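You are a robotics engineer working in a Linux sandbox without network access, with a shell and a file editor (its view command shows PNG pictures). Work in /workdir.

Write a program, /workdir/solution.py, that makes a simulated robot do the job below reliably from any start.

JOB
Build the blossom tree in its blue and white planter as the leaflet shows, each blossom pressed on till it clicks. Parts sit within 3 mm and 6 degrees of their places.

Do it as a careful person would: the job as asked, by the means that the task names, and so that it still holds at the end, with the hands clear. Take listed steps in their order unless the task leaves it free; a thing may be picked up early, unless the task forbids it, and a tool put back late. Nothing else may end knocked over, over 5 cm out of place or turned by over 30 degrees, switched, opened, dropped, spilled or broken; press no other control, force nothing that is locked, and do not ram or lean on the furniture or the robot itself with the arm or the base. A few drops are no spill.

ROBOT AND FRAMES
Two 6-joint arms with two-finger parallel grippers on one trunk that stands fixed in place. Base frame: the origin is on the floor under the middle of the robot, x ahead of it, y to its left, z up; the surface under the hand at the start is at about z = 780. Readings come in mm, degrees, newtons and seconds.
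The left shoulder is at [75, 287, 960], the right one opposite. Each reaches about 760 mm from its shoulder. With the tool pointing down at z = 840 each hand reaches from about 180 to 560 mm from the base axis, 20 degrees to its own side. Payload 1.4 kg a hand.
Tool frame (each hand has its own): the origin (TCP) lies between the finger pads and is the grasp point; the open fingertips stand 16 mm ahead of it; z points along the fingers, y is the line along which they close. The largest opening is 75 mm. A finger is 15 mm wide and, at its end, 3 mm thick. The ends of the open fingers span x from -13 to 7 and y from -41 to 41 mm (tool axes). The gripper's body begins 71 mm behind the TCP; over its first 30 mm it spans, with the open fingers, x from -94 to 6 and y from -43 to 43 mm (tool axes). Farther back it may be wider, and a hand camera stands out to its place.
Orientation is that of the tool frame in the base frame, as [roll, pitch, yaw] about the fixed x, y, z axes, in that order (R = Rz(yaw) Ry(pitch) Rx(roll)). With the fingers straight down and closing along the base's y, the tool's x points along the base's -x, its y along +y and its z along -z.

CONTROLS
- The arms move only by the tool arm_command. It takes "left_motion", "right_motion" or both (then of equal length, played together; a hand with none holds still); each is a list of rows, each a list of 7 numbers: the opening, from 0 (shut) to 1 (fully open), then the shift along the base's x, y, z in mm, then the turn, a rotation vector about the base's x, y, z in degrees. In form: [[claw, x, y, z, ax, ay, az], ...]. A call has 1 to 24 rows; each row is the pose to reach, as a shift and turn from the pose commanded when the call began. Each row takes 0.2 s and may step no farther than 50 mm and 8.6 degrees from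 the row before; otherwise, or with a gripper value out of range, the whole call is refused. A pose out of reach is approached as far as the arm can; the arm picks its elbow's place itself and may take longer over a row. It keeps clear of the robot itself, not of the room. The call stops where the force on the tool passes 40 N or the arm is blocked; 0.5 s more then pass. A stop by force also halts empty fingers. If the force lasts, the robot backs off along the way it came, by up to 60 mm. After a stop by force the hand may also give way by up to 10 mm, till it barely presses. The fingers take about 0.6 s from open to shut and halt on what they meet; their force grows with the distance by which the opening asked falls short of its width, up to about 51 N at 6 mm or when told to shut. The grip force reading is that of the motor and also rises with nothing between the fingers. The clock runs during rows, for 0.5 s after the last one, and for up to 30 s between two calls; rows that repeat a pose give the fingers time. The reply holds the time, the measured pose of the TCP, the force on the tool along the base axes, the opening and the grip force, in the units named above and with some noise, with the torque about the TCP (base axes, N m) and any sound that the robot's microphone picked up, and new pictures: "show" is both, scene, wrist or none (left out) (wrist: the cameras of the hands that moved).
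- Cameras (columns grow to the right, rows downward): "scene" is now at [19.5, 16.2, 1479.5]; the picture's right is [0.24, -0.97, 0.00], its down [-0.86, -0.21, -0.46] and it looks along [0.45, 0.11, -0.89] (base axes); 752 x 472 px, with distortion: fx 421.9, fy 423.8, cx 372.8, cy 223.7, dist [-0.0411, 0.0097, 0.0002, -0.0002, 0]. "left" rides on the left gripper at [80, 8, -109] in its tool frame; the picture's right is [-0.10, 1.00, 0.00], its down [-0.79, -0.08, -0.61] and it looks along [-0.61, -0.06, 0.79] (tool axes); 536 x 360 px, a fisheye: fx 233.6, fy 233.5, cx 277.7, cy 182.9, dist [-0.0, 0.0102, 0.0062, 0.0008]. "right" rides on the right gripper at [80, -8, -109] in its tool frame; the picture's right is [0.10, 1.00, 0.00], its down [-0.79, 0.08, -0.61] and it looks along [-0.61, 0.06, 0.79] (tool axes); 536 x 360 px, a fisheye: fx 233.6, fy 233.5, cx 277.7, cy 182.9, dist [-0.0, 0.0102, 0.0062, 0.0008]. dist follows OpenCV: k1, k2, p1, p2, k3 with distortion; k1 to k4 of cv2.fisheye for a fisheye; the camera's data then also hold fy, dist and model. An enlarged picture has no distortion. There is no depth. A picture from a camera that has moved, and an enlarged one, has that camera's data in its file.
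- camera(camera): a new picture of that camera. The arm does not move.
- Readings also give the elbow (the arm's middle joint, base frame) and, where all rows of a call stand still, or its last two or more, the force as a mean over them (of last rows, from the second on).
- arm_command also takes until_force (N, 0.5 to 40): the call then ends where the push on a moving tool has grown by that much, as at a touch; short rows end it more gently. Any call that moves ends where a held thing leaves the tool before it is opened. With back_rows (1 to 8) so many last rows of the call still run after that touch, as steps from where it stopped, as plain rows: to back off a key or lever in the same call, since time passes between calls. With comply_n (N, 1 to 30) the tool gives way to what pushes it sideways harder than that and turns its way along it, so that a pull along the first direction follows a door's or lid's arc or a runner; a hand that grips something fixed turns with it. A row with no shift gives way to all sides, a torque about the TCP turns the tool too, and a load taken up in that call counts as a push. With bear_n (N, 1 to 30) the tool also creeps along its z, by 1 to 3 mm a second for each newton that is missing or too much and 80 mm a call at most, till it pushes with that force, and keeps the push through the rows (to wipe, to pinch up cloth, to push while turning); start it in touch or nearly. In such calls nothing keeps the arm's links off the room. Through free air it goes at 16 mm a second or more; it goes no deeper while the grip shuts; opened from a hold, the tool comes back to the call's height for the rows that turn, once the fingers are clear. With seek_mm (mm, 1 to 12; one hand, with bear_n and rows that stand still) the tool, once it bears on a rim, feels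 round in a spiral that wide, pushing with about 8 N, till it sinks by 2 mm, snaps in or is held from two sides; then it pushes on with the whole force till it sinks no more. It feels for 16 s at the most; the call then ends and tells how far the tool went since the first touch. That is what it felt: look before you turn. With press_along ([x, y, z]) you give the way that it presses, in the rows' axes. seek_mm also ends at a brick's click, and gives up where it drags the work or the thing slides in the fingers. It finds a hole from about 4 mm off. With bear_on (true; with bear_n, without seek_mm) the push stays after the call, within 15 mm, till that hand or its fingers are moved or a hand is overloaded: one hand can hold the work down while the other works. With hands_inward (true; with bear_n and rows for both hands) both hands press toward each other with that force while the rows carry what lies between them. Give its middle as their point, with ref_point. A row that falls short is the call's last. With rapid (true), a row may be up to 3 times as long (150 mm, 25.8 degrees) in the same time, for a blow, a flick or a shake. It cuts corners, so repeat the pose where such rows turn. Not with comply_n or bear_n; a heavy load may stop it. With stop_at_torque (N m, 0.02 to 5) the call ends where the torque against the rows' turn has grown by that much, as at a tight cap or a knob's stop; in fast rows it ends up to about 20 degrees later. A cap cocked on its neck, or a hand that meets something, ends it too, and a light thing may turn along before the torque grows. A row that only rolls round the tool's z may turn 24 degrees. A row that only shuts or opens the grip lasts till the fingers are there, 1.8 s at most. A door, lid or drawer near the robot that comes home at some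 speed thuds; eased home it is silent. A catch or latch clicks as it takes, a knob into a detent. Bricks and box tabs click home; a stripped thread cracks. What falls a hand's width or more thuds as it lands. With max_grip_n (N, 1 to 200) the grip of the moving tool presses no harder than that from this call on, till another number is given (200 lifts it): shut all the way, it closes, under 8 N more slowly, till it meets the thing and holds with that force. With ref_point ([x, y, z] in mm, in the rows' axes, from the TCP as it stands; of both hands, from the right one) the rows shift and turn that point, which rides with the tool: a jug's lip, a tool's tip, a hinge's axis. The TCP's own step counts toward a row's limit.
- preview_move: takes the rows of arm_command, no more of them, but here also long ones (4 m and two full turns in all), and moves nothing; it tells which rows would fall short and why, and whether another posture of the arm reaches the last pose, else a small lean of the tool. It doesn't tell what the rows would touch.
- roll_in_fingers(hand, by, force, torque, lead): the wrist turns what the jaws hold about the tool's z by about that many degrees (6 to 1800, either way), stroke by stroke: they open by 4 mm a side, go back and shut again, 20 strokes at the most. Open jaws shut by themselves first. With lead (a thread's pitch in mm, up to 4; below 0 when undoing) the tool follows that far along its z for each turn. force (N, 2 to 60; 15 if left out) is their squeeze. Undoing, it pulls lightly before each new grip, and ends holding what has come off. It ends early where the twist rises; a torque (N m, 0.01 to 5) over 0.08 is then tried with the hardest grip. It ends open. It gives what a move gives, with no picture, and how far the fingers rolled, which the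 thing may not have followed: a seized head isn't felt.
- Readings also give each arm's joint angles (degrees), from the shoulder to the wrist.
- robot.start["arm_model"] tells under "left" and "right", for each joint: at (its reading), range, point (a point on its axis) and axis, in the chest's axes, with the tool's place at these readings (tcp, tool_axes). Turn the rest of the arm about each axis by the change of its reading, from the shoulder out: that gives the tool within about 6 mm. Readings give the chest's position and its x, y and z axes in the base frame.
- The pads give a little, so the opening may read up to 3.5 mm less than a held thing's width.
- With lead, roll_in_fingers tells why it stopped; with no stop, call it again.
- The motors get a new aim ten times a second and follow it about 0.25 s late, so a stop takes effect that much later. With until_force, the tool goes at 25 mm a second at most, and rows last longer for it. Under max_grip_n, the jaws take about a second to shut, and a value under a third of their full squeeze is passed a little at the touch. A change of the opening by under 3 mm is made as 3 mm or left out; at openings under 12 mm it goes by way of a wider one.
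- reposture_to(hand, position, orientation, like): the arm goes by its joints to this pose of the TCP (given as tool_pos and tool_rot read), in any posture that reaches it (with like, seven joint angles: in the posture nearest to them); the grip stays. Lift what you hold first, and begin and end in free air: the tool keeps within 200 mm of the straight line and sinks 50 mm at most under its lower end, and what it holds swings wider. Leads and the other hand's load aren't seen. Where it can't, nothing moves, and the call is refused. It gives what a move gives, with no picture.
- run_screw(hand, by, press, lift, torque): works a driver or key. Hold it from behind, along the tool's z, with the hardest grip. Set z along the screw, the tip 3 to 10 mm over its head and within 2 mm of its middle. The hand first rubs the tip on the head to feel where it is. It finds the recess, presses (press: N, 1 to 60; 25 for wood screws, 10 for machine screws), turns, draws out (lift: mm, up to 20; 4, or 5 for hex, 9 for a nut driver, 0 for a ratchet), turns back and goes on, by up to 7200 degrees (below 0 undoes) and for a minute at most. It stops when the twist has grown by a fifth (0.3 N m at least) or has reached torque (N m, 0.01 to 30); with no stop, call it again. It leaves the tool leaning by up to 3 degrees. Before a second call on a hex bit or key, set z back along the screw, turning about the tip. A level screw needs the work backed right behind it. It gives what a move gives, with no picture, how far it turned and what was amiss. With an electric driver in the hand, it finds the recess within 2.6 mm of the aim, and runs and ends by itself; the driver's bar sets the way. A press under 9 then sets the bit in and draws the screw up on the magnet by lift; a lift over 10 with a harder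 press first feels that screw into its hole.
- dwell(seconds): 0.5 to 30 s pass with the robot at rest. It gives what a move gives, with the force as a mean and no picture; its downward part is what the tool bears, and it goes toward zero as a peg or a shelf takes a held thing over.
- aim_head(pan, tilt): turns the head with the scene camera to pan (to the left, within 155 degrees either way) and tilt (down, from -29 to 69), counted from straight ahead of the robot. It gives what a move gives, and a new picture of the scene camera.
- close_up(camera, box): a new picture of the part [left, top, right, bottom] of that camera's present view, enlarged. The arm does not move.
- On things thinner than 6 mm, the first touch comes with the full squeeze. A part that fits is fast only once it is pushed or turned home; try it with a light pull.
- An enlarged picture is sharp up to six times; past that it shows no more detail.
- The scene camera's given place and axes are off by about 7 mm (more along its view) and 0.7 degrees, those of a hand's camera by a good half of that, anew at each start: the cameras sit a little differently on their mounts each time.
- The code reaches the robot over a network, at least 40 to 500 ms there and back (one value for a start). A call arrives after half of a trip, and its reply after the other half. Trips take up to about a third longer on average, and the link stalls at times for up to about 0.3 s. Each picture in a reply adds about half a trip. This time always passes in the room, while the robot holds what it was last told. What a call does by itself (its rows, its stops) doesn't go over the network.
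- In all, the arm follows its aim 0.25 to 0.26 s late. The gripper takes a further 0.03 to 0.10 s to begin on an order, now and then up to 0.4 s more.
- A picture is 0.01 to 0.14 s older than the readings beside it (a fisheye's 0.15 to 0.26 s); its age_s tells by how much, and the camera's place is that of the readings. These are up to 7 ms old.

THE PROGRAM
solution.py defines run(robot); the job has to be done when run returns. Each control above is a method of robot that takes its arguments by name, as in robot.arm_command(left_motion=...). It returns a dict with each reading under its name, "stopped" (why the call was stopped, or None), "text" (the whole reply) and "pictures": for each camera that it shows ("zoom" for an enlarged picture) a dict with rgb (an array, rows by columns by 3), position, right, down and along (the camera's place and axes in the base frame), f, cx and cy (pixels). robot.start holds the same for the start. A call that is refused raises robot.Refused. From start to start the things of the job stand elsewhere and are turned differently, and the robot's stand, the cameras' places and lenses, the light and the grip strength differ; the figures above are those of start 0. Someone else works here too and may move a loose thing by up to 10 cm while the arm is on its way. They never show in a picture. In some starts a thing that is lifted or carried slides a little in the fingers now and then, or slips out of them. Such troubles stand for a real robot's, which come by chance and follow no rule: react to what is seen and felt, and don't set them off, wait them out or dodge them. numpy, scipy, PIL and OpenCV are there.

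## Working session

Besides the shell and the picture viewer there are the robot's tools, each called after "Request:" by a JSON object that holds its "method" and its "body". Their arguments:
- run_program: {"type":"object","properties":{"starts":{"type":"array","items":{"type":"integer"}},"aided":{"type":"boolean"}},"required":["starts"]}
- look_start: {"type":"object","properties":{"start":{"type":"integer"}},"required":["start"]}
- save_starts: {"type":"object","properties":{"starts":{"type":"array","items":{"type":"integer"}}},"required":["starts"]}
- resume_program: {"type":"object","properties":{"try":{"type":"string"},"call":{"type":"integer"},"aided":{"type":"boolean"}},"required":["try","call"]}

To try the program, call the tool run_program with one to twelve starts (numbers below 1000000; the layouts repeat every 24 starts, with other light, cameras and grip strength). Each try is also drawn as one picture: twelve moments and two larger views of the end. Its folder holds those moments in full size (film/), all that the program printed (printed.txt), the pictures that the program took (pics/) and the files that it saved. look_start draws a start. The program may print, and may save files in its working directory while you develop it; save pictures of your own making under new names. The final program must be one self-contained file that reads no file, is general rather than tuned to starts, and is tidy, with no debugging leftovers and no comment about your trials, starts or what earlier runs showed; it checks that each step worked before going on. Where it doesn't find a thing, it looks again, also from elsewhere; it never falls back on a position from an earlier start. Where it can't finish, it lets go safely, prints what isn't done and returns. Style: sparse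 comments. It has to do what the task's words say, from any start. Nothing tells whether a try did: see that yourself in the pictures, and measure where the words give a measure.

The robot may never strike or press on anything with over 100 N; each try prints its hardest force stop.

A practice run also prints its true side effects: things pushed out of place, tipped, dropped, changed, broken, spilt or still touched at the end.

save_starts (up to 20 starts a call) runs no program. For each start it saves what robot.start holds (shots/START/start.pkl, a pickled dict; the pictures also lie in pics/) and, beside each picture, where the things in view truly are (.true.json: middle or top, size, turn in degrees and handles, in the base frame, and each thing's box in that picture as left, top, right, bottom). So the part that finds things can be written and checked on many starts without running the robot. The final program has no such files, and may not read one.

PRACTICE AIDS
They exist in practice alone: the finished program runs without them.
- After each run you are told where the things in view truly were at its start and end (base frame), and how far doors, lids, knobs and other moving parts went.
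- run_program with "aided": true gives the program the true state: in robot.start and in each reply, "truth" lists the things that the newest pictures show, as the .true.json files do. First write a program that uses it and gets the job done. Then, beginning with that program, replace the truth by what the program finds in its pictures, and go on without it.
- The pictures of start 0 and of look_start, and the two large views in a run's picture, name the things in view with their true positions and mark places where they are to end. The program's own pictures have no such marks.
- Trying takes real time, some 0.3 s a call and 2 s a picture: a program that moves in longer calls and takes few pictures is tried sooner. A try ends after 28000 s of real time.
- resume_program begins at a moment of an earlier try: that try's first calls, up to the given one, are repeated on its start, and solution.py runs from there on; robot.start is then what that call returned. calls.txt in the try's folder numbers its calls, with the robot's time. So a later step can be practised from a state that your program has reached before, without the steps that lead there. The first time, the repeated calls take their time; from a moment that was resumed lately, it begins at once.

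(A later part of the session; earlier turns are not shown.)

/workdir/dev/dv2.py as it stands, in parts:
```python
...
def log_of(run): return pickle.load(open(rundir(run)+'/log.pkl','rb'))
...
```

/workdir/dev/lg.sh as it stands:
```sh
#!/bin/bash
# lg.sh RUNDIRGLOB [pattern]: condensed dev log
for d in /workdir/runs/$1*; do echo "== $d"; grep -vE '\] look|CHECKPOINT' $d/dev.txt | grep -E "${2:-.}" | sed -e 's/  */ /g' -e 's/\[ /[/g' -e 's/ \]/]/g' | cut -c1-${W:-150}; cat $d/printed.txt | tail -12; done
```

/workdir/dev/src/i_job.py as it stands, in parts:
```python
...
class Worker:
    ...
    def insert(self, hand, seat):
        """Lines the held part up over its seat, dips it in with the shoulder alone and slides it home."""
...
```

Request:
{"method": "run_program", "body": {"starts": [5,10,12,15,0,19], "aided": true}}

```text
start 5: the program ran to its end; ended at 277 s after 128 calls; force stops 0; side effects: none; picture: runs/032_start5/film.png
truly, at the start (base frame, mm): planter middle [412.0, 16.0, 806.0], turned 73.0 degrees; moss plate middle [268.0, -32.0, 801.0], turned -81.0 degrees; tree trunk middle [427.0, 325.0, 878.0], turned -100.0 degrees; lucky envelope middle [408.0, 216.0, 846.0], turned -100.0 degrees; long branch middle [329.0, 398.0, 837.0], turned -100.0 degrees; short branch middle [303.0, 276.0, 831.0], turned -100.0 degrees; blossom middle [324.0, -265.0, 798.0], turned 5.0 degrees; blossom middle [371.0, -134.0, 790.0], turned 125.0 degrees; blossom middle [398.0, -289.0, 798.0], turned 88.0 degrees; blossom middle [435.0, -128.0, 790.0], turned -133.0 degrees; blossom middle [226.0, -272.0, 790.0], turned 4.0 degrees; blossom middle [276.0, -151.0, 790.0], turned 121.0 degrees; blossom board middle [345.0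, -255.0, 786.0], turned -90.0 degrees; branch rack middle [371.0, 323.0, 804.0], turned -100.0 degrees; parcel middle [545.0, 60.0, 805.0], turned -90.0 degrees; parcel middle [545.0, -80.0, 810.0], turned -90.0 degrees
truly, at the end (base frame, mm): planter middle [412.0, 16.0, 806.0], turned 73.0 degrees; moss plate middle [412.0, 15.0, 847.0], turned 73.0 degrees; tree trunk middle [547.0, 460.0, 793.0], turned -18.0 degrees; lucky envelope middle [408.0, 216.0, 846.0], turned -100.0 degrees; long branch middle [329.0, 398.0, 837.0], turned -100.0 degrees; short branch middle [303.0, 275.0, 831.0], turned -100.0 degrees; blossom middle [324.0, -265.0, 798.0], turned 5.0 degrees; blossom middle [436.0, -129.0, 790.0], turned 102.0 degrees; blossom middle [398.0, -289.0, 798.0], turned 88.0 degrees; blossom middle [262.0, 14.0, 790.0], turned -53.0 degrees; blossom middle [226.0, -272.0, 790.0], turned 4.0 degrees; blossom middle [276.0, -151.0, 790.0], turned 121.0 degrees; blossom tree leaflet middle [345.0, -586.0, 913.0], turned -84.0 degrees; branch rack middle [371.0, 323.0, 804.0], turned -100.0 degrees; blossom board middle [345.0, -255.0, 786.0], turned -90.0 degrees; ink pad middle [380.0, 560.0, 788.0], turned -90.0 degrees
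Not done: trunk, envelope, long branch, short branch, blossom on the long branch, blossom on the short branch, blossom on the long branch, blossom on the short branch, blossom on the trunk, blossom on the trunk

start 10: the program ran to its end; ended at 760 s after 446 calls; force stops 0; side effects: tree moss is still touched; picture: runs/032_start10/film.png
truly, at the start (base frame, mm): planter middle [445.0, 62.0, 806.0], turned 94.0 degrees; moss plate middle [325.0, 113.0, 801.0], turned 88.0 degrees; tree trunk middle [477.0, 347.0, 878.0], turned -91.0 degrees; lucky envelope middle [475.0, 236.0, 846.0], turned -91.0 degrees; long branch middle [369.0, 404.0, 837.0], turned -91.0 degrees; short branch middle [362.0, 279.0, 831.0], turned -91.0 degrees; blossom middle [465.0, -59.0, 790.0], turned -164.0 degrees; blossom middle [385.0, -243.0, 798.0], turned 65.0 degrees; blossom middle [403.0, -98.0, 790.0], turned 101.0 degrees; blossom middle [258.0, -181.0, 790.0], turned -40.0 degrees; blossom middle [469.0, -117.0, 790.0], turned -178.0 degrees; blossom middle [473.0, -256.0, 798.0], turned 138.0 degrees; blossom tree leaflet middle [399.0, -515.0, 913.0], turned -86.0 degrees; thank-you card middle [310.0, 650.0, 780.0], turned -90.0 degrees; ink pad middle [430.0, 610.0, 788.0], turned -90.0 degrees; branch rack middle [422.0, 337.0, 804.0], turned -91.0 degrees
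truly, at the end (base frame, mm): planter middle [445.0, 62.0, 806.0], turned 94.0 degrees; moss plate middle [427.0, 71.0, 901.0], turned 95.0 degrees; tree trunk middle [436.0, 49.0, 945.0], turned 95.0 degrees; lucky envelope middle [331.0, 43.0, 782.0], turned -167.0 degrees; long branch middle [369.0, 404.0, 837.0], turned -91.0 degrees; short branch middle [362.0, 279.0, 831.0], turned -91.0 degrees; blossom middle [303.0, 12.0, 791.0], turned 143.0 degrees; blossom middle [385.0, -243.0, 798.0], turned 65.0 degrees; blossom middle [313.0, -27.0, 790.0], turned 132.0 degrees; blossom middle [258.0, -181.0, 790.0], turned -40.0 degrees; blossom middle [403.0, -99.0, 790.0], turned -157.0 degrees; blossom middle [473.0, -256.0, 798.0], turned 138.0 degrees; parcel middle [595.0, 110.0, 805.0], turned -90.0 degrees; parcel middle [595.0, -30.0, 810.0], turned -90.0 degrees; branch rack middle [422.0, 337.0, 804.0], turned -91.0 degrees; blossom tree leaflet middle [399.0, -515.0, 913.0], turned -86.0 degrees
Not done: moss plate, envelope, long branch, short branch, blossom on the long branch, blossom on the short branch, blossom on the long branch, blossom on the short branch, blossom on the trunk, blossom on the trunk

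start 12: the program ran to its end; ended at 7 s after 33 calls; force stops 0; side effects: none; picture: runs/032_start12/film.png
truly, at the start (base frame, mm): planter middle [399.0, -81.0, 806.0], turned 96.0 degrees; moss plate middle [263.0, -50.0, 801.0], turned -90.0 degrees; tree trunk middle [440.0, 311.0, 878.0], turned -75.0 degrees; lucky envelope middle [468.0, 204.0, 846.0], turned -75.0 degrees; long branch middle [321.0, 337.0, 837.0], turned -75.0 degrees; short branch middle [347.0, 215.0, 831.0], turned -75.0 degrees; blossom middle [324.0, -308.0, 798.0], turned 116.0 degrees; blossom middle [472.0, -197.0, 790.0], turned 77.0 degrees; blossom middle [395.0, 62.0, 790.0], turned -117.0 degrees; blossom middle [428.0, -291.0, 798.0], turned 118.0 degrees; blossom middle [226.0, -314.0, 790.0], turned 63.0 degrees; blossom middle [205.0, -220.0, 790.0], turned -86.0 degrees; blossom board middle [345.0, -255.0, 786.0], turned -90.0 degrees; branch rack middle [389.0, 287.0, 804.0], turned -75.0 degrees; parcel middle [545.0, -210.0, 815.0], turned -90.0 degrees; bead pouch middle [545.0, -330.0, 787.0], turned -90.0 degrees
truly, at the end (base frame, mm): planter middle [399.0, -81.0, 806.0], turned 96.0 degrees; moss plate middle [263.0, -50.0, 801.0], turned -90.0 degrees; tree trunk middle [440.0, 311.0, 878.0], turned -75.0 degrees; lucky envelope middle [468.0, 204.0, 846.0], turned -75.0 degrees; long branch middle [321.0, 337.0, 837.0], turned -75.0 degrees; short branch middle [347.0, 215.0, 831.0], turned -75.0 degrees; blossom middle [324.0, -308.0, 798.0], turned 116.0 degrees; blossom middle [472.0, -197.0, 790.0], turned 77.0 degrees; blossom middle [395.0, 62.0, 790.0], turned -117.0 degrees; blossom middle [428.0, -291.0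, 798.0], turned 118.0 degrees; blossom middle [226.0, -314.0, 790.0], turned 63.0 degrees; blossom middle [205.0, -220.0, 790.0], turned -86.0 degrees; blossom board middle [345.0, -255.0, 786.0], turned -90.0 degrees; branch rack middle [389.0, 287.0, 804.0], turned -75.0 degrees; parcel middle [545.0, -210.0, 815.0], turned -90.0 degrees; bead pouch middle [545.0, -330.0, 787.0], turned -90.0 degrees
Not done: moss plate, trunk, envelope, long branch, short branch, blossom on the long branch, blossom on the short branch, blossom on the long branch, blossom on the short branch, blossom on the trunk, blossom on the trunk

start 15: the program ran to its end; ended at 1343 s after 655 calls; force stops 0; side effects: none; picture: runs/032_start15/film.png
truly, at the start (base frame, mm): planter middle [483.0, 108.0, 806.0], turned 88.0 degrees; moss plate middle [464.0, -52.0, 801.0], turned 170.0 degrees; tree trunk middle [548.0, 388.0, 878.0], turned -86.0 degrees; lucky envelope middle [555.0, 278.0, 846.0], turned -86.0 degrees; long branch middle [436.0, 437.0, 837.0], turned -86.0 degrees; short branch middle [438.0, 312.0, 831.0], turned -86.0 degrees; blossom middle [323.0, -178.0, 790.0], turned -39.0 degrees; blossom middle [453.0, -245.0, 798.0], turned -175.0 degrees; blossom middle [449.0, -156.0, 798.0], turned 143.0 degrees; blossom middle [385.0, 102.0, 790.0], turned 43.0 degrees; blossom middle [389.0, 193.0, 790.0], turned 17.0 degrees; blossom middle [310.0, -3.0, 790.0], turned -155.0 degrees; thank-you card middle [360.0, 650.0, 780.0], turned -90.0 degrees; ink pad middle [480.0, 610.0, 788.0], turned -90.0 degrees; blossom board middle [462.0, -214.0, 786.0], turned -91.0 degrees; branch rack middle [494.0, 374.0, 804.0], turned -86.0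 degrees
truly, at the end (base frame, mm): planter middle [483.0, 108.0, 806.0], turned 88.0 degrees; moss plate middle [482.0, 109.0, 847.0], turned 88.0 degrees; tree trunk middle [482.0, 92.0, 894.0], turned 90.0 degrees; lucky envelope middle [511.0, 150.0, 846.0], turned -91.0 degrees; long branch middle [490.0, 1.0, 909.0], turned 90.0 degrees; short branch middle [497.0, 171.0, 930.0], turned 90.0 degrees; blossom middle [481.0, 198.0, 961.0], turned 18.0 degrees; blossom middle [482.0, -37.0, 933.0], turned -124.0 degrees; blossom middle [502.0, 8.0, 947.0], turned 163.0 degrees; blossom middle [482.0, 111.0, 984.0], turned 17.0 degrees; blossom middle [517.0, 157.0, 961.0], turned 18.0 degrees; blossom middle [482.0, 65.0, 966.0], turned -126.0 degrees; blossom tree leaflet middle [436.0, -548.0, 913.0], turned -86.0 degrees; branch rack middle [493.0, 369.0, 804.0], turned -89.0 degrees; blossom board middle [462.0, -214.0, 786.0], turned -91.0 degrees; ink pad middle [480.0, 610.0, 788.0], turned -90.0 degrees
The blossom tree is built.

start 0: the program ran to its end; ended at 1056 s after 544 calls; force stops 0; side effects: none; picture: runs/032_start0/film.png
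truly, at the start (base frame, mm): planter middle [404.0, 40.0, 806.0], turned -91.0 degrees; moss plate middle [279.0, 18.0, 801.0], turned -99.0 degrees; tree trunk middle [418.0, 352.0, 878.0], turned -106.0 degrees; lucky envelope middle [387.0, 245.0, 846.0], turned -106.0 degrees; long branch middle [330.0, 435.0, 837.0], turned -106.0 degrees; short branch middle [289.0, 317.0, 831.0], turned -106.0 degrees; blossom middle [429.0, -125.0, 790.0], turned 97.0 degrees; blossom middle [274.0, -110.0, 790.0], turned -65.0 degrees; blossom middle [328.0, -301.0, 791.0], turned 144.0 degrees; blossom middle [228.0, -270.0, 790.0], turned 151.0 degrees; blossom middle [353.0, -130.0, 790.0], turned -105.0 degrees; blossom middle [305.0, -198.0, 798.0], turned 153.0 degrees; blossom board middle [365.0, -229.0, 786.0], turned -90.0 degrees; blossom tree leaflet middle [335.0, -555.0, 913.0], turned -94.0 degrees; bead pouch middle [545.0, -280.0, 787.0], turned -90.0 degrees; bead pouch middle [545.0, -375.0, 787.0], turned -90.0 degrees
truly, at the end (base frame, mm): planter middle [404.0, 40.0, 806.0], turned -91.0 degrees; moss plate middle [404.0, 41.0, 847.0], turned -90.0 degrees; tree trunk middle [404.0, 56.0, 894.0], turned -90.0 degrees; lucky envelope middle [374.0, -2.0, 846.0], turned -90.0 degrees; long branch middle [395.0, 147.0, 909.0], turned -90.0 degrees; short branch middle [390.0, -23.0, 930.0], turned -90.0 degrees; blossom middle [406.0, -49.0, 961.0], turned 127.0 degrees; blossom middle [370.0, -9.0, 961.0], turned -92.0 degrees; blossom middle [405.0, 37.0, 984.0], turned -161.0 degrees; blossom middle [404.0, 83.0, 966.0], turned 54.0 degrees; blossom middle [381.0, 140.0, 947.0], turned -91.0 degrees; blossom middle [402.0, 186.0, 933.0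], turned -90.0 degrees; blossom tree leaflet middle [335.0, -555.0, 913.0], turned -94.0 degrees; branch rack middle [360.0, 355.0, 804.0], turned -107.0 degrees; blossom board middle [365.0, -229.0, 786.0], turned -90.0 degrees; bead pouch middle [545.0, -375.0, 787.0], turned -90.0 degrees
The blossom tree is built.

start 19: the program ran to its end; ended at 1428 s after 676 calls; force stops 0; side effects: none; picture: runs/032_start19/film.png
truly, at the start (base frame, mm): planter middle [417.0, -13.0, 806.0], turned -94.0 degrees; moss plate middle [289.0, -33.0, 801.0], turned -99.0 degrees; tree trunk middle [383.0, 309.0, 878.0], turned -86.0 degrees; lucky envelope middle [391.0, 198.0, 846.0], turned -86.0 degrees; long branch middle [272.0, 356.0, 838.0], turned -86.0 degrees; short branch middle [275.0, 231.0, 831.0], turned -86.0 degrees; blossom middle [292.0, -123.0, 790.0], turned -113.0 degrees; blossom middle [220.0, -139.0, 790.0], turned 85.0 degrees; blossom middle [348.0, -190.0, 798.0], turned 112.0 degrees; blossom middle [463.0, -238.0, 790.0], turned 19.0 degrees; blossom middle [274.0, -285.0, 798.0], turned -151.0 degrees; blossom middle [333.0, -281.0, 798.0], turned 45.0 degrees; blossom board middle [325.0, -244.0, 786.0], turned -90.0 degrees; parcel middle [545.0, -210.0, 815.0], turned -90.0 degrees; bead pouch middle [545.0, -330.0, 787.0], turned -90.0 degrees; blossom tree leaflet middle [324.0, -586.0, 913.0], turned -87.0 degrees
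truly, at the end (base frame, mm): planter middle [417.0, -13.0, 806.0], turned -94.0 degrees; moss plate middle [416.0, -12.0, 847.0], turned -94.0 degrees; tree trunk middle [418.0, 3.0, 894.0], turned -95.0 degrees; lucky envelope middle [387.0, -52.0, 846.0], turned -93.0 degrees; long branch middle [416.0, 95.0, 909.0], turned -95.0 degrees; short branch middle [396.0, -74.0, 930.0], turned -95.0 degrees; blossom middle [416.0, -16.0, 984.0], turned -23.0 degrees; blossom middle [426.0, 132.0, 933.0], turned -22.0 degrees; blossom middle [402.0, 89.0, 947.0], turned 122.0 degrees; blossom middle [420.0, 30.0, 966.0], turned 48.0 degrees; blossom middle [410.0, -102.0, 961.0], turned -95.0 degrees; blossom middle [378.0, -59.0, 961.0], turned 48.0 degrees; blossom tree leaflet middle [324.0, -586.0, 913.0], turned -87.0 degrees; branch rack middle [329.0, 294.0, 804.0], turned -86.0 degrees; ink pad middle [380.0, 560.0, 788.0], turned -90.0 degrees; blossom board middle [325.0, -244.0, 786.0], turned -90.0 degrees
The blossom tree is built.
```

```bash
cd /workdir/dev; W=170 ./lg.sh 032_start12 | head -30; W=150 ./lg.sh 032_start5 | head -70
```

```text
== /workdir/runs/032_start12
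[0] TROUBLE arm_command was refused: 1.0013 is not a number from 0 to 1
[0] TROUBLE arm_command was refused: 1.0013 is not a number from 0 to 1
[0] TROUBLE arm_command was refused: 1.0013 is not a number from 0 to 1
[0] TROUBLE arm_command was refused: 1.0013 is not a number from 0 to 1
[0] TROUBLE arm_command was refused: 1.0013 is not a number from 0 to 1
[0] TROUBLE arm_command was refused: 1.0013 is not a number from 0 to 1
[0] TROUBLE arm_command was refused: 1.0013 is not a number from 0 to 1
[0] TROUBLE arm_command was refused: 1.0013 is not a number from 0 to 1
[0] TROUBLE arm_command was refused: 1.0013 is not a number from 0 to 1
[0] TROUBLE arm_command was refused: 1.0013 is not a number from 0 to 1
Not done: moss plate, trunk, envelope, long branch, short branch, blossom on the long branch, blossom on the short branch, blossom on the long branch, blossom on the short branch, blossom on the trunk, blossom on the trunk
== /workdir/runs/032_start5
[7] FOUND leaflet leafl(-1,1,-0|0,0/0)
[8] FOUND planter plant(-2,2,-0|0,0/0)
[9] FOUND moss plate moss (2,4,-0|-1,0/0)
[10] FOUND trunk trunk(2,3,3|0,1/0)
[12] FOUND blossom bloss(2,3,1|-0,0/0)
[13] FOUND blossom bloss(4,1,-1|0,0/0)
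[14] FOUND blossom bloss(4,1,-3|-0,0/0)
[15] FOUND blossom bloss(2,3,-1|-0,0/0)
[16] FOUND blossom bloss(4,2,-1|-0,0/0)
[17] FOUND blossom bloss(3,2,-1|0,0/0)
[17] PLAN moss plate left 0.4 26 [12.83 12.8 28.95] [0.17 -0.3 -0.94] goal
[24] grasp err [-0.15 -0.74 -0.55]
[25] width 25.9 26
[27] lifted 24.0 2.7 25.9 burden 1.1
[32] head insight 0.08
[35] spotter [11.45 0.99 141.09 -1.47 31.75 -91.] 0.87
[41] hover [0.78 1.36] [-0.17 0.89] 3.3
[42] hover [-0.12 -0.95] [-0.12 -0.95] 4.9
[43] hover [-0.87 0.39] [-0.87 0.39] 4.0
[44] hover [-0.8 1.64] [-0.8 1.64] 4.8
[45] hover [-0.72 -0.19] [-0.72 -0.19] 5.3
[46] PECK [-0.3 1.16 -4.42] [0.7 0.4 -0.3]
[48] seen [0.37 0.32 -4.57] [0.59 0.79 -0.25]
[52] sunk [-0.05 -0.96 0.63 0.11 -0.13 -0.07] [0.3 -1. -0.7]
[56] left [-0.9 -0.26 0.71 0.43 -0.27 -0.23]
[56] ASIDE [440.08 -131.84 788.82] ('right', np.float64(2.1))
[66] grasp err [-1.33 0.18 -0.54]
[67] grasp err [-0.47 0.11 0.01]
[68] width 31.1 31
[71] lifted 25.7 0.3 31.1 burden 0.1
[82] left [-1.26 -2.42 -2.71 -0.22 0.4 0.24]
[82] ASIDE [377.54 -135.12 788.07] ('right', np.float64(2.1))
[89] grasp err [0.19 -0.2 -0.72]
[90] width 31.1 31
[93] lifted 25.7 0.5 31.1 burden -0.2
[103] left [0.51 -0.34 -0.75 -0.14 0.17 -0.25]
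[103] PLAN trunk left 1.7 13.2 [23.09 1.02 102.12] [-0.3 -0.09 -0.95] goal
[112] grasp err [0.02 0.47 0.4]
[113] width 12.2 13.24
[116] lifted 11 2.3 12.2 burden 0.8
[117] lifted 46.0 0.8 12.2 burden -0.0
[120] STOP stopped in row 6 (left hand): the held thing left the tool; the commanded pose is now the measured one
[120] TROUBLE the left arm stopped: stopped in row 6 (left hand): the held thing left the tool; the commanded pose is now the measured one
[128] FOUND trunk trunk(8,-2,5|-0,95/95)
[128] TROUBLE there is no way to grip the trunk
[128] TROUBLE there is no way to grip the trunk
[128] TROUBLE there is no way to grip the trunk
[128] TROUBLE there is no way to grip the trunk
[128] TROUBLE there is no way to grip the trunk
[128] TROUBLE there is no way to grip the trunk
[128] TROUBLE there is no way to grip the trunk
[128] TROUBLE there is no way to grip the trunk
[128] TROUBLE there is no way to grip the trunk
Not done: trunk, envelope, long branch, short branch, blossom on the long branch, blossom on the short branch, blossom on the long branch, blossom on the short branch, blossom on the trunk, blossom on the trunk
```

View /workdir/runs/032_start5/film.png

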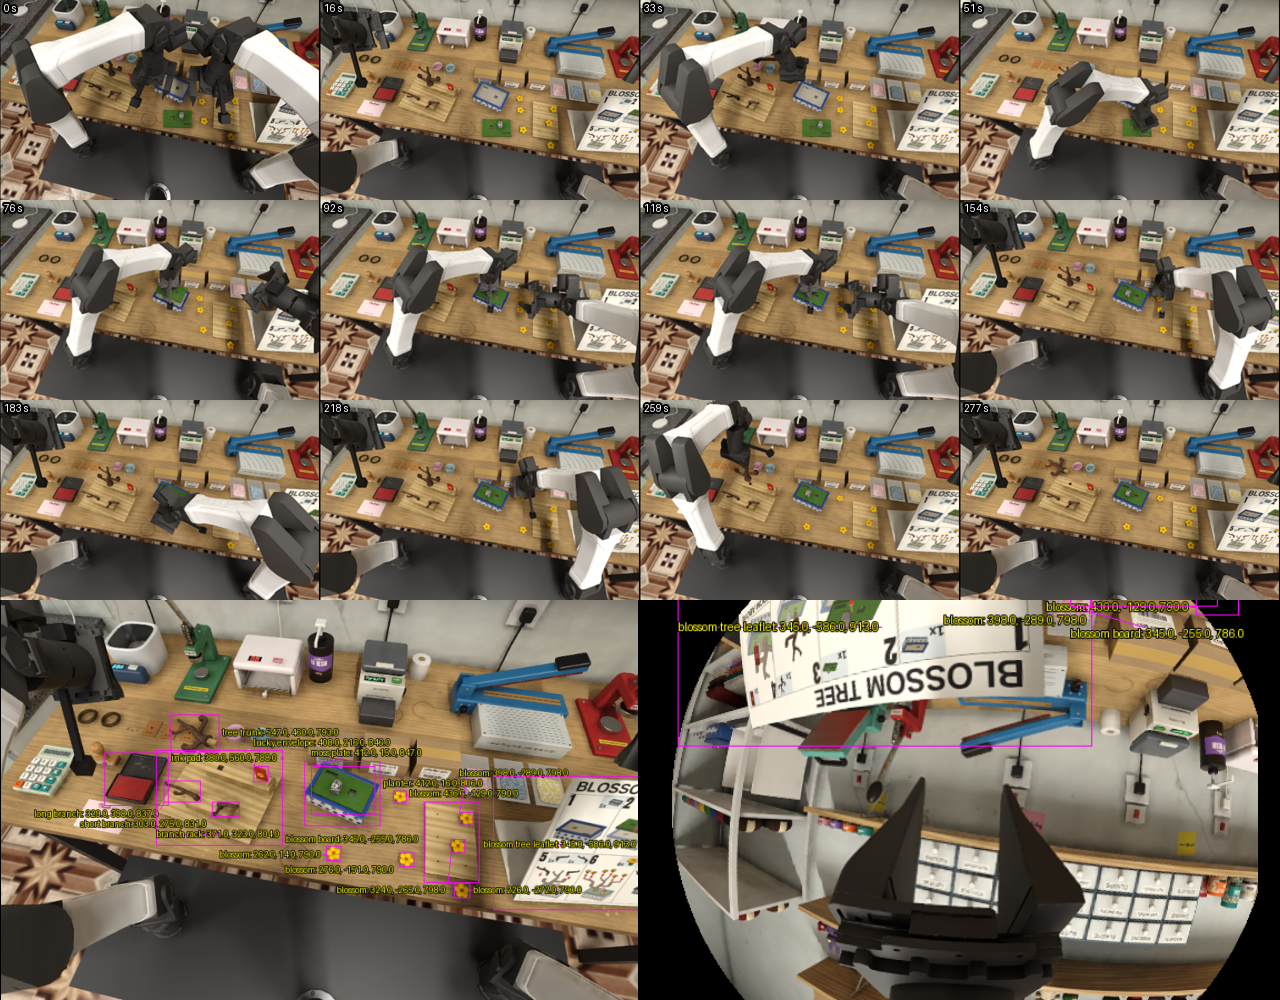

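```bash
cd /workdir/dev; grep -n "look" ../runs/032_start5/dev.txt | sed -n '/\[11[0-9]\]/p' | cut -c1-160; python3 - <<'E'
import sys; sys.path.insert(0,'/workdir/dev')
from dv2 import *
L=log_of('32:5')
for l in L[112:123]:
    print(l['n'],l['call'],l.get('t'),l.get('left_tool_pos'),l.get('left_tool_rot'),l.get('left_gripper_width'),l.get('left_grasp_force'),l.get('heard'),[ (t['centre'],t['yaw'],t['tilt']) for t in (l.get('truth') or {'things':[]})['things'] if 'trunk' in t['name']] if isinstance(l.get('truth'),dict) else [ (t['centre'],t['yaw'],t['tilt']) for t in l.get('truth') or [] if 'trunk' in t['name']])
print(np.round(L[119]['kw']['left_motion'][:9],1))
E
W=130 ./lg.sh 032_start10 | tail -n +12 | grep -vE 'hover|grasp err' | head -120
```

```text
91:[111] look49 0.5s trunk:0.97(0.1,0.1) envelope:0.98(0.2,0.4) long branch:0.94(0.2,0.1) short branch:0.97(0.2,0.1) finger:0.74 finger:0.88
94:[115] look50 0.2s trunk:0.98(0.9,1.8) envelope:1.00(0.1,0.2) long branch:0.97(0.1,0.0) short branch:0.98(0.1,0.1)
97:[119] look51 0.2s trunk:0.97(0.3,0.3) envelope:1.00(0.0,0.1) long branch:0.96(0.1,0.0) short branch:0.94(0.1,0.1)
113 arm_command 251.3 [429.4, 311.0, 920.7] [178.2, 17.7, -82.4] 12.2 29.7 None [([428.0, 325.0, 878.0], -98.0, 0)]
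114 close_up None None None None None None [([428.0, 325.0, 878.0], -98.0, 0)]
115 close_up None None None None None None [([428.0, 325.0, 878.0], -98.0, 0)]
116 arm_command 255.0 [428.6, 310.7, 929.4] [178.1, 17.7, -82.5] 12.2 28.9 None [([427.0, 325.0, 886.0], -98.0, 0)]
117 arm_command 258.8 [429.2, 310.8, 965.7] [178.1, 17.9, -82.6] 12.2 29.1 None [([428.0, 324.0, 923.0], -98.0, 1)]
118 close_up None None None None None None [([428.0, 324.0, 923.0], -98.0, 1)]
119 close_up None None None None None None [([428.0, 324.0, 923.0], -98.0, 1)]
120 arm_command 262.1 [397.1, 309.0, 1022.7] [-176.4, 17.3, -81.4] 0.3 0.1 None [([484.0, 456.0, 846.0], 20.0, 109)]
121 arm_command 263.4 [397.4, 309.3, 1022.7] [-176.4, 17.3, -81.3] 0.3 0.0 None [([547.0, 460.0, 793.0], -18.0, 95)]
122 arm_command 264.8 [397.4, 309.3, 1022.7] [-176.3, 17.3, -81.3] 0.3 0.0 None [([547.0, 460.0, 793.0], -18.0, 95)]
123 arm_command 266.4 [397.5, 309.3, 1022.8] [-176.3, 17.3, -81.3] 16.4 0.1 None [([547.0, 460.0, 793.0], -18.0, 95)]
[[  0.  -10.6  -1.3  10.1   0.9   0.1  -1.3]
 [  0.  -18.9  -1.3  24.4   0.9  -1.   -1.3]
 [  0.  -30.   -1.2  41.2   0.9  -2.4  -1.3]
 [  0.  -38.6  -1.2  54.3   0.9  -3.7  -1.3]
 [  0.  -40.6  -1.2  59.2   0.9  -4.6  -1.2]
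 [  0.  -31.3  -6.2  51.8  -0.6  -3.6  -1.5]
 [  0.  -31.3  -7.7  52.   -0.8  -3.5  -2.3]
 [  0.  -31.3 -10.1  52.3  -1.   -3.3  -3.6]
 [  0.  -31.4 -13.4  52.8  -1.4  -3.   -5.4]]
[17] PLAN moss plate left 0.1 26 [16.77 12.8 28.95] [-0.17 -0.3 -0.94] goal
[20] TROUBLE the moss plate is not where it was expected
[25] FOUND moss plate moss (0,2,-0|1,0/0)
[25] PLAN moss plate left 0.1 26 [17.58 12.18 28.95] [-0.24 -0.24 -0.94] goal
[32] width 30.7 26
[32] TROUBLE the left hand missed the moss plate
[36] PLAN moss plate right 0.1 26 [12.02 12.18 28.95] [0.24 -0.24 -0.94] goal
[44] width 27.5 26
[46] lifted 24.0 2.1 27.5 burden 0.4
[51] head insight 0.19
[52] spotter [-13.37 -15.59 142.2 17.58 24.52 -50.69] 0.89
[67] PECK [0.35 1.76 -4.22] [-2.8 -2.1 -0.7]
[69] seen [-0.76 0.76 -4.44] [-0.35 0.62 -0.13]
[73] sunk [1.38 -0.49 0.63 0.08 -0.27 -0.07] [-0.1 0.7 -1.3]
[77] left [-0.49 -1.07 0.48 0.11 -0.1 0.03]
[77] ASIDE [463.95 -53.01 790.97] ('right', np.float64(2.2))
[85] width 31.0 31
[87] lifted 25.7 -0.3 31.0 burden 0.1
[94] left [2. 2.27 0.17 -0.01 0.16 0.14]
[94] ASIDE [402.62 -91.96 790.68] ('right', np.float64(2.1))
[102] width 31.0 31
[105] lifted 25.7 0.7 31.0 burden 0.6
[113] left [2.71 -0.86 0.5 0.06 0.3 -0.11]
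[113] ASIDE [469.57 -111.37 790.67] ('right', np.float64(2.1))
[121] width 31.0 31
[124] lifted 25.7 0.6 31.0 burden -0.0
[132] left [2.47 -0.4 0.06 -0.17 0. -0.25]
[132] PLAN trunk left 1.3 13.2 [23.89 -1.22 101.38] [-0.45 0.13 -0.88] goal
[143] width 12.7 13.24
[146] lifted 11 3.2 12.7 burden 0.3
[147] lifted 46.0 2.8 12.7 burden 0.5
[154] head insight 0.64
[171] PECK [0.57 1.9 -6.03] [-2.2 0.1 -1.6]
[173] seen [0.57 1.44 -5.98] [1.01 1.16 0.05]
[177] sunk [0.15 0.17 0.6 -0.11 0.04 -0.19] [1.2 -0.7 0.1]
[181] left [0.33 0.23 0.5 -0.64 -0.1 -0.65]
[181] PLAN envelope left 1.6 28 [0. -2.78 57.79] [0. 0.09 -1.] goal
[190] width 27.0 28
[193] lifted 11 1.4 27.0 burden 0.7
[194] lifted 34.0 1.3 27.0 burden 0.6
[199] head insight 0.03
[201] spotter [17.25 48.67 41.44 79.62 37.77 -75.61] 0.66
[210] PECK [0.08 -0.83 -5.88] [0.4 0.6 0.1]
[212] seen [0.56 -1.32 -5.85] [0.49 1.75 -0.3]
[216] sunk [-0.97 0.06 3.04 0.3 0.33 0.11] [3. -1. 1.2]
[221] sunk [-1.07 -0.17 3.16 -0.66 0.01 -0.04] [-1. 0.4 -0.7]
[226] sunk [-1.22 -0.65 3.65 -0.43 0.4 1.92] [-0.2 0.5 -0.3]
[231] sunk [-1.74 -0.53 4.18 -0.01 0.37 1.41] [-1.6 0. -0.9]
[241] PECK [0.14 -2.14 -4.53] [0.7 -1. -0.3]
[243] seen [0. -2.16 -4.08] [0.1 1.45 1.02]
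[247] sunk [-1.89 -0.27 3.74 -0.21 0.15 -1.52] [2.7 -1. 0.6]
[252] sunk [-2.29 -0.31 4.05 -0.09 0.2 -0.75] [0.3 0.3 -0.2]
[257] sunk [-2.07 -1.12 4.14 0.06 0.11 -0.17] [-0.3 -0.3 -0.4]
[262] sunk [-1.79 -0.72 4.07 -0.05 0.11 -0.19] [0.4 -0.4 1.2]
[269] PECK [0.47 1.41 4.87] [-1.4 0.5 2.6]
[271] seen [0.55 1.52 5.41] [-0.01 -0.38 0.3]
[285] PECK [0.69 1.02 4.91] [-4.8 1.4 1.1]
[287] seen [0.91 1.64 5.79] [0.04 0.01 -0.04]
[297] PECK [1.2 1.93 4.27] [-3.5 2.2 1.1]
[299] seen [1.26 2.38 5.89] [0.02 -0.09 0.02]
[303] TROUBLE the envelope does not go into its place
[309] PLAN envelope left 1.9 26.9 [0.08 -1.69 58.36] [0.01 0.06 -1.] goal
[313] head insight 0.04
[314] spotter [17.08 49.16 41.98 79.02 37.2 -75.51] 0.68
[322] PECK [-1.23 -1.8 -2.53] [-1.4 0.9 0.3]
[324] seen [-0.55 -2.15 -2.38] [0.48 1.36 -0.25]
[334] PECK [0.7 1.73 5.84] [-1.8 1.1 2.7]
[336] seen [0.86 1.19 6.69] [-0.11 -0.21 0.2]
[348] PECK [0.76 2.44 6.33] [-0.7 0.4 2.7]
[350] seen [1.37 2.08 7.18] [0.11 -0.12 -0.04]
[363] PECK [1.09 2.08 6.57] [-0.3 -1.2 3.9]
[365] seen [1.11 2.12 7.37] [-0.09 -0.11 -0.13]
[376] PECK [0.53 1.49 6.53] [1.1 -0.7 4.7]
[378] seen [0.87 1.39 7.05] [0.04 -0.38 0.05]
[382] TROUBLE the envelope does not go into its place
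[388] ASIDE [470.59 113.17 897.85] ('left', np.float64(8.3))
[398] TROUBLE the envelope is not where it was expected
[409] FOUND envelope envel(-3,7,2|0,90/90)
[411] REVIEW planter [] 
 trunk [-0.5 2.41 4.78 -0.21 0.08 -0.45]
[411] PLAN moss plate left 6.6 26 [18.11 9.4 29.39] [-0.77 0. -0.64] goal
[420] width 27.9 26
[423] lifted 11 5.1 28.0 burden 0.4
[424] lifted 24.0 6.1 28.0 burden 0.6
[426] TROUBLE there is no free way for the left arm
[430] PLAN moss plate left 4.4 28.0 [18.93 10.55 31.12] [-0.77 0. -0.64] goal
[430] TROUBLE there is no free way for the left arm
[434] PLAN moss plate left 5.6 28.0 [18.93 10.55 31.12] [-0.77 0. -0.64] goal
[434] TROUBLE there is no free way for the left arm
[438] PLAN moss plate left 6.8 28.0 [18.93 10.55 31.12] [-0.77 0. -0.64] goal
[438] TROUBLE there is no free way for the left arm
[442] PLAN moss plate left 8.0 28.0 [18.93 10.55 31.12] [-0.77 0. -0.64] goal
[442] TROUBLE there is no free way for the left arm
Not done: moss plate, envelope, long branch, short branch, blossom on the long branch, blossom on the short branch, blossom on the long branch, blossom on the short branch, blossom on the trunk, blossom on the trunk
```

```bash
cd /workdir/dev; grep -n "look" ../runs/032_start10/dev.txt | sed -n '/\[\(21[0-9]\|22[0-9]\|23[0-9]\)\]/p' | cut -c1-170; python3 - <<'E'
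import sys; sys.path.insert(0,'/workdir/dev')
from dv2 import *
L=log_of('32:10')
last=None
for l in L[180:300]:
    T=l.get('truth'); T=T['things'] if isinstance(T,dict) else T or []
    s=[(t['name'][:5],[int(x) for x in t['centre']],t['yaw'],t['tilt']) for t in T if t['name'] in('tree trunk','moss plate','lucky envelope','planter')]
    if l['call']=='arm_command' and (l['n']<236 or l['n']%6==0): print(l['n'],*s)
E
```

```text
167:[212] look79 0.3s planter:1.00(0.5,0.1) moss plate:0.83(0.1,0.1) trunk:0.92(0.2,0.1) envelope:1.00(0.2,0.5)
169:[216] look80 0.5s planter:0.97(0.6,0.1) moss plate:0.79(0.1,0.2) trunk:0.90(0.4,0.1) envelope:1.00(0.3,0.3)
171:[221] look81 0.6s planter:0.96(0.2,0.0) moss plate:0.78(0.2,0.2) trunk:0.84(0.4,0.1) envelope:1.00(0.2,0.4)
173:[226] look82 0.6s planter:0.96(0.2,0.1) moss plate:0.79(0.2,0.1) trunk:0.89(0.4,0.1) envelope:0.96(0.3,1.8)
175:[231] look83 0.6s planter:0.97(0.2,0.1) moss plate:0.78(0.2,0.1) trunk:0.87(0.4,0.1) envelope:0.92(0.4,0.8)
177:[234] look84 0.6s planter:1.00(0.4,0.4) moss plate:0.78(0.1,0.2) trunk:0.91(0.2,0.2) envelope:0.83(1.0,1.7)
178:[234] look85 0.6s planter:1.00(0.8,0.4) moss plate:0.79(0.1,0.2) trunk:0.94(0.2,0.2) envelope:0.83(1.5,1.8)
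179:[237] look86 0.5s planter:0.99(0.2,0.1) moss plate:0.77(0.2,0.2) trunk:0.91(0.1,0.1) envelope:0.68(0.2,0.3)
180:[237] look87 0.6s planter:0.99(0.3,0.1) moss plate:0.76(0.2,0.2) trunk:0.92(0.0,0.1) envelope:0.72(0.6,0.8)
181:[237] look88 0.6s planter:0.98(0.4,0.1) moss plate:0.77(0.1,0.2) trunk:0.91(0.0,0.1) envelope:0.72(0.6,0.8)
182:[237] look89 0.6s planter:0.99(0.3,0.1) moss plate:0.73(0.2,0.2) trunk:0.88(0.1,0.1) envelope:0.42(0.9,1.0)
183:[237] look90 0.6s planter:0.99(0.3,0.1) moss plate:0.76(0.2,0.2) trunk:0.85(0.1,0.1) envelope:0.83(10.1,12.3)
184:[237] look91 0.6s planter:0.95(0.3,0.1) moss plate:0.72(0.2,0.2) trunk:0.88(0.1,0.1) envelope:0.00(0.0,0.0)
185:[237] look92 0.6s planter:0.99(0.3,0.1) moss plate:0.75(0.2,0.2) trunk:0.88(0.1,0.1) envelope:0.00(0.0,0.0)
186:[237] look93 0.6s planter:0.95(0.3,0.1) moss plate:0.71(0.2,0.2) trunk:0.88(0.1,0.1) envelope:0.00(0.0,0.0)
187:[237] look94 0.6s planter:0.99(0.4,0.1) moss plate:0.76(0.2,0.2) trunk:0.85(0.1,0.1) envelope:0.00(0.0,0.0)
182 ('plant', [445, 62, 806], 94.0, 0) ('moss ', [445, 62, 847], 94.0, 0) ('tree ', [446, 47, 894], 94.0, 0) ('lucky', [475, 236, 846], -91.0, 0)
183 ('plant', [445, 62, 806], 94.0, 0) ('moss ', [445, 62, 847], 94.0, 0) ('tree ', [446, 47, 894], 94.0, 0) ('lucky', [475, 236, 846], -91.0, 0)
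186 ('plant', [445, 62, 806], 94.0, 0) ('moss ', [445, 62, 847], 94.0, 0) ('tree ', [446, 47, 894], 94.0, 0) ('lucky', [475, 236, 846], -91.0, 0)
189 ('plant', [445, 62, 806], 94.0, 0) ('moss ', [445, 62, 847], 94.0, 0) ('tree ', [446, 47, 894], 94.0, 0) ('lucky', [475, 236, 846], -91.0, 0)
190 ('plant', [445, 62, 806], 94.0, 0) ('moss ', [445, 62, 847], 94.0, 0) ('tree ', [446, 47, 894], 94.0, 0) ('lucky', [475, 236, 846], -91.0, 0)
193 ('plant', [445, 62, 806], 94.0, 0) ('moss ', [445, 62, 847], 94.0, 0) ('tree ', [446, 47, 894], 94.0, 0) ('lucky', [475, 236, 855], -91.0, 0)
194 ('plant', [445, 62, 806], 94.0, 0) ('moss ', [445, 62, 847], 94.0, 0) ('tree ', [446, 47, 894], 94.0, 0) ('lucky', [475, 236, 879], -91.0, 0)
197 ('plant', [445, 62, 806], 94.0, 0) ('moss ', [445, 62, 847], 94.0, 0) ('tree ', [446, 47, 894], 94.0, 0) ('lucky', [469, 105, 877], -86.0, 1)
200 ('plant', [445, 62, 806], 94.0, 0) ('moss ', [445, 62, 847], 94.0, 0) ('tree ', [446, 47, 894], 94.0, 0) ('lucky', [470, 105, 877], -86.0, 1)
201 ('plant', [445, 62, 806], 94.0, 0) ('moss ', [445, 62, 847], 94.0, 0) ('tree ', [446, 47, 894], 94.0, 0) ('lucky', [470, 105, 877], -86.0, 1)
202 ('plant', [445, 62, 806], 94.0, 0) ('moss ', [445, 62, 847], 94.0, 0) ('tree ', [446, 47, 894], 94.0, 0) ('lucky', [473, 106, 872], -86.0, 1)
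206 ('plant', [445, 62, 806], 94.0, 0) ('moss ', [445, 62, 847], 94.0, 0) ('tree ', [446, 47, 894], 94.0, 0) ('lucky', [469, 106, 861], -85.0, 1)
209 ('plant', [445, 62, 806], 94.0, 0) ('moss ', [445, 62, 847], 94.0, 0) ('tree ', [446, 47, 894], 94.0, 0) ('lucky', [470, 104, 863], -86.0, 1)
210 ('plant', [445, 62, 806], 94.0, 0) ('moss ', [445, 62, 847], 94.0, 0) ('tree ', [446, 47, 894], 94.0, 0) ('lucky', [468, 105, 854], -86.0, 2)
213 ('plant', [445, 62, 806], 94.0, 0) ('moss ', [445, 62, 847], 94.0, 0) ('tree ', [446, 47, 894], 94.0, 0) ('lucky', [468, 106, 846], -85.0, 0)
214 ('plant', [445, 62, 806], 94.0, 0) ('moss ', [445, 62, 847], 94.0, 0) ('tree ', [446, 47, 894], 94.0, 0) ('lucky', [468, 106, 846], -85.0, 0)
217 ('plant', [445, 62, 806], 94.0, 0) ('moss ', [445, 62, 847], 94.0, 0) ('tree ', [446, 47, 894], 94.0, 0) ('lucky', [468, 106, 846], -85.0, 0)
218 ('plant', [445, 62, 806], 94.0, 0) ('moss ', [445, 62, 847], 94.0, 0) ('tree ', [446, 47, 894], 94.0, 0) ('lucky', [469, 107, 846], -85.0, 0)
219 ('plant', [445, 62, 806], 94.0, 0) ('moss ', [445, 62, 847], 94.0, 0) ('tree ', [446, 47, 894], 94.0, 0) ('lucky', [469, 107, 846], -85.0, 0)
222 ('plant', [445, 62, 806], 94.0, 0) ('moss ', [445, 62, 847], 94.0, 0) ('tree ', [446, 47, 894], 94.0, 0) ('lucky', [469, 106, 846], -85.0, 0)
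223 ('plant', [445, 62, 806], 94.0, 0) ('moss ', [445, 62, 847], 94.0, 0) ('tree ', [446, 47, 894], 94.0, 0) ('lucky', [469, 106, 846], -85.0, 0)
224 ('plant', [445, 62, 806], 94.0, 0) ('moss ', [445, 62, 847], 94.0, 0) ('tree ', [446, 47, 894], 94.0, 0) ('lucky', [469, 106, 846], -85.0, 0)
227 ('plant', [445, 62, 806], 94.0, 0) ('moss ', [445, 62, 847], 94.0, 0) ('tree ', [446, 47, 894], 94.0, 0) ('lucky', [469, 106, 846], -85.0, 0)
228 ('plant', [445, 62, 806], 94.0, 0) ('moss ', [445, 62, 847], 94.0, 0) ('tree ', [446, 47, 894], 94.0, 0) ('lucky', [469, 106, 846], -87.0, 0)
229 ('plant', [445, 62, 806], 94.0, 0) ('moss ', [445, 62, 847], 94.0, 0) ('tree ', [446, 47, 894], 94.0, 0) ('lucky', [469, 106, 846], -87.0, 0)
232 ('plant', [445, 62, 806], 94.0, 0) ('moss ', [445, 62, 847], 94.0, 0) ('tree ', [446, 47, 894], 94.0, 0) ('lucky', [470, 106, 864], -88.0, 0)
235 ('plant', [445, 62, 806], 94.0, 0) ('moss ', [445, 62, 847], 94.0, 0) ('tree ', [446, 47, 894], 94.0, 0) ('lucky', [471, 105, 863], -87.0, 0)
258 ('plant', [445, 62, 806], 94.0, 0) ('moss ', [445, 62, 847], 94.0, 0) ('tree ', [446, 47, 894], 94.0, 0) ('lucky', [469, 106, 846], -85.0, 0)
282 ('plant', [445, 62, 806], 94.0, 0) ('moss ', [446, 62, 847], 94.0, 0) ('tree ', [447, 46, 894], 94.0, 0) ('lucky', [473, 106, 863], -86.0, 0)
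288 ('plant', [445, 62, 806], 94.0, 0) ('moss ', [446, 62, 847], 94.0, 0) ('tree ', [447, 46, 894], 94.0, 0) ('lucky', [475, 105, 871], -86.0, 1)
294 ('plant', [445, 62, 806], 94.0, 0) ('moss ', [446, 62, 847], 94.0, 0) ('tree ', [447, 46, 894], 94.0, 0) ('lucky', [473, 106, 862], -86.0, 1)
300 ('plant', [445, 62, 806], 94.0, 0) ('moss ', [446, 62, 847], 94.0, 0) ('tree ', [447, 46, 894], 94.0, 0) ('lucky', [475, 105, 869], -85.0, 1)
```

```bash
cd /workdir/dev; cat ov.py | head -30; ls ../runs/032_start10/L07[6-9]* ../runs/032_start10/L088*; SQ=1 python3 ov.py 32:10 4 0.62 77_0 77_1 78_0 78_1 80_0 80_1 88_0 88_1
```

```text
import sys,glob,numpy as np,cv2
from PIL import Image
r=sys.argv[1].split(':')
run=sorted(glob.glob(f'/workdir/runs/{int(r[0]):03d}_'+('start'+r[1] if r[1:] else '*')))[0]; cols=int(sys.argv[2]); sc=float(sys.argv[3])
fs=[]
for a in sys.argv[4:]:
    if a[0]=='p': fs+=sorted(glob.glob(f'{run}/pics/{int(a[1:]):03d}_*.png'))
    elif a[0]=='f': fs+=[sorted(glob.glob(f'{run}/film/*'))[int(a[1:])]]
    else:
        n,*i=a.split('_'); fs+=sorted(glob.glob(f'{run}/L{int(n):03d}_{i[0] if i else "*"}.jpg'))
ims=[np.array(Image.open(f).convert('RGB')) for f in fs]
if os:=__import__('os').environ.get('SQ'): ims=[i[:,(i.shape[1]-min(536,i.shape[1]))//2:][:,:536] for i in ims]
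ims=[cv2.resize(i,None,fx=sc,fy=sc,interpolation=cv2.INTER_AREA) for i in ims]
h=max(i.shape[0] for i in ims);w=max(i.shape[1] for i in ims)
ims=[np.pad(i,((0,h-i.shape[0]),(0,w-i.shape[1]),(0,0))) for i in ims]
while len(ims)%cols: ims.append(ims[0]*0)
Image.fromarray(np.vstack([np.hstack(ims[i:i+cols]) for i in range(0,len(ims),cols)])).save('/workdir/dev/m.png')
../runs/032_start10/L076_0.jpg
../runs/032_start10/L076_1.jpg
../runs/032_start10/L077_0.jpg
../runs/032_start10/L077_1.jpg
../runs/032_start10/L077_2.jpg
../runs/032_start10/L078_0.jpg
../runs/032_start10/L078_1.jpg
../runs/032_start10/L079_0.jpg
../runs/032_start10/L079_1.jpg
../runs/032_start10/L088_0.jpg
../runs/032_start10/L088_1.jpg
```

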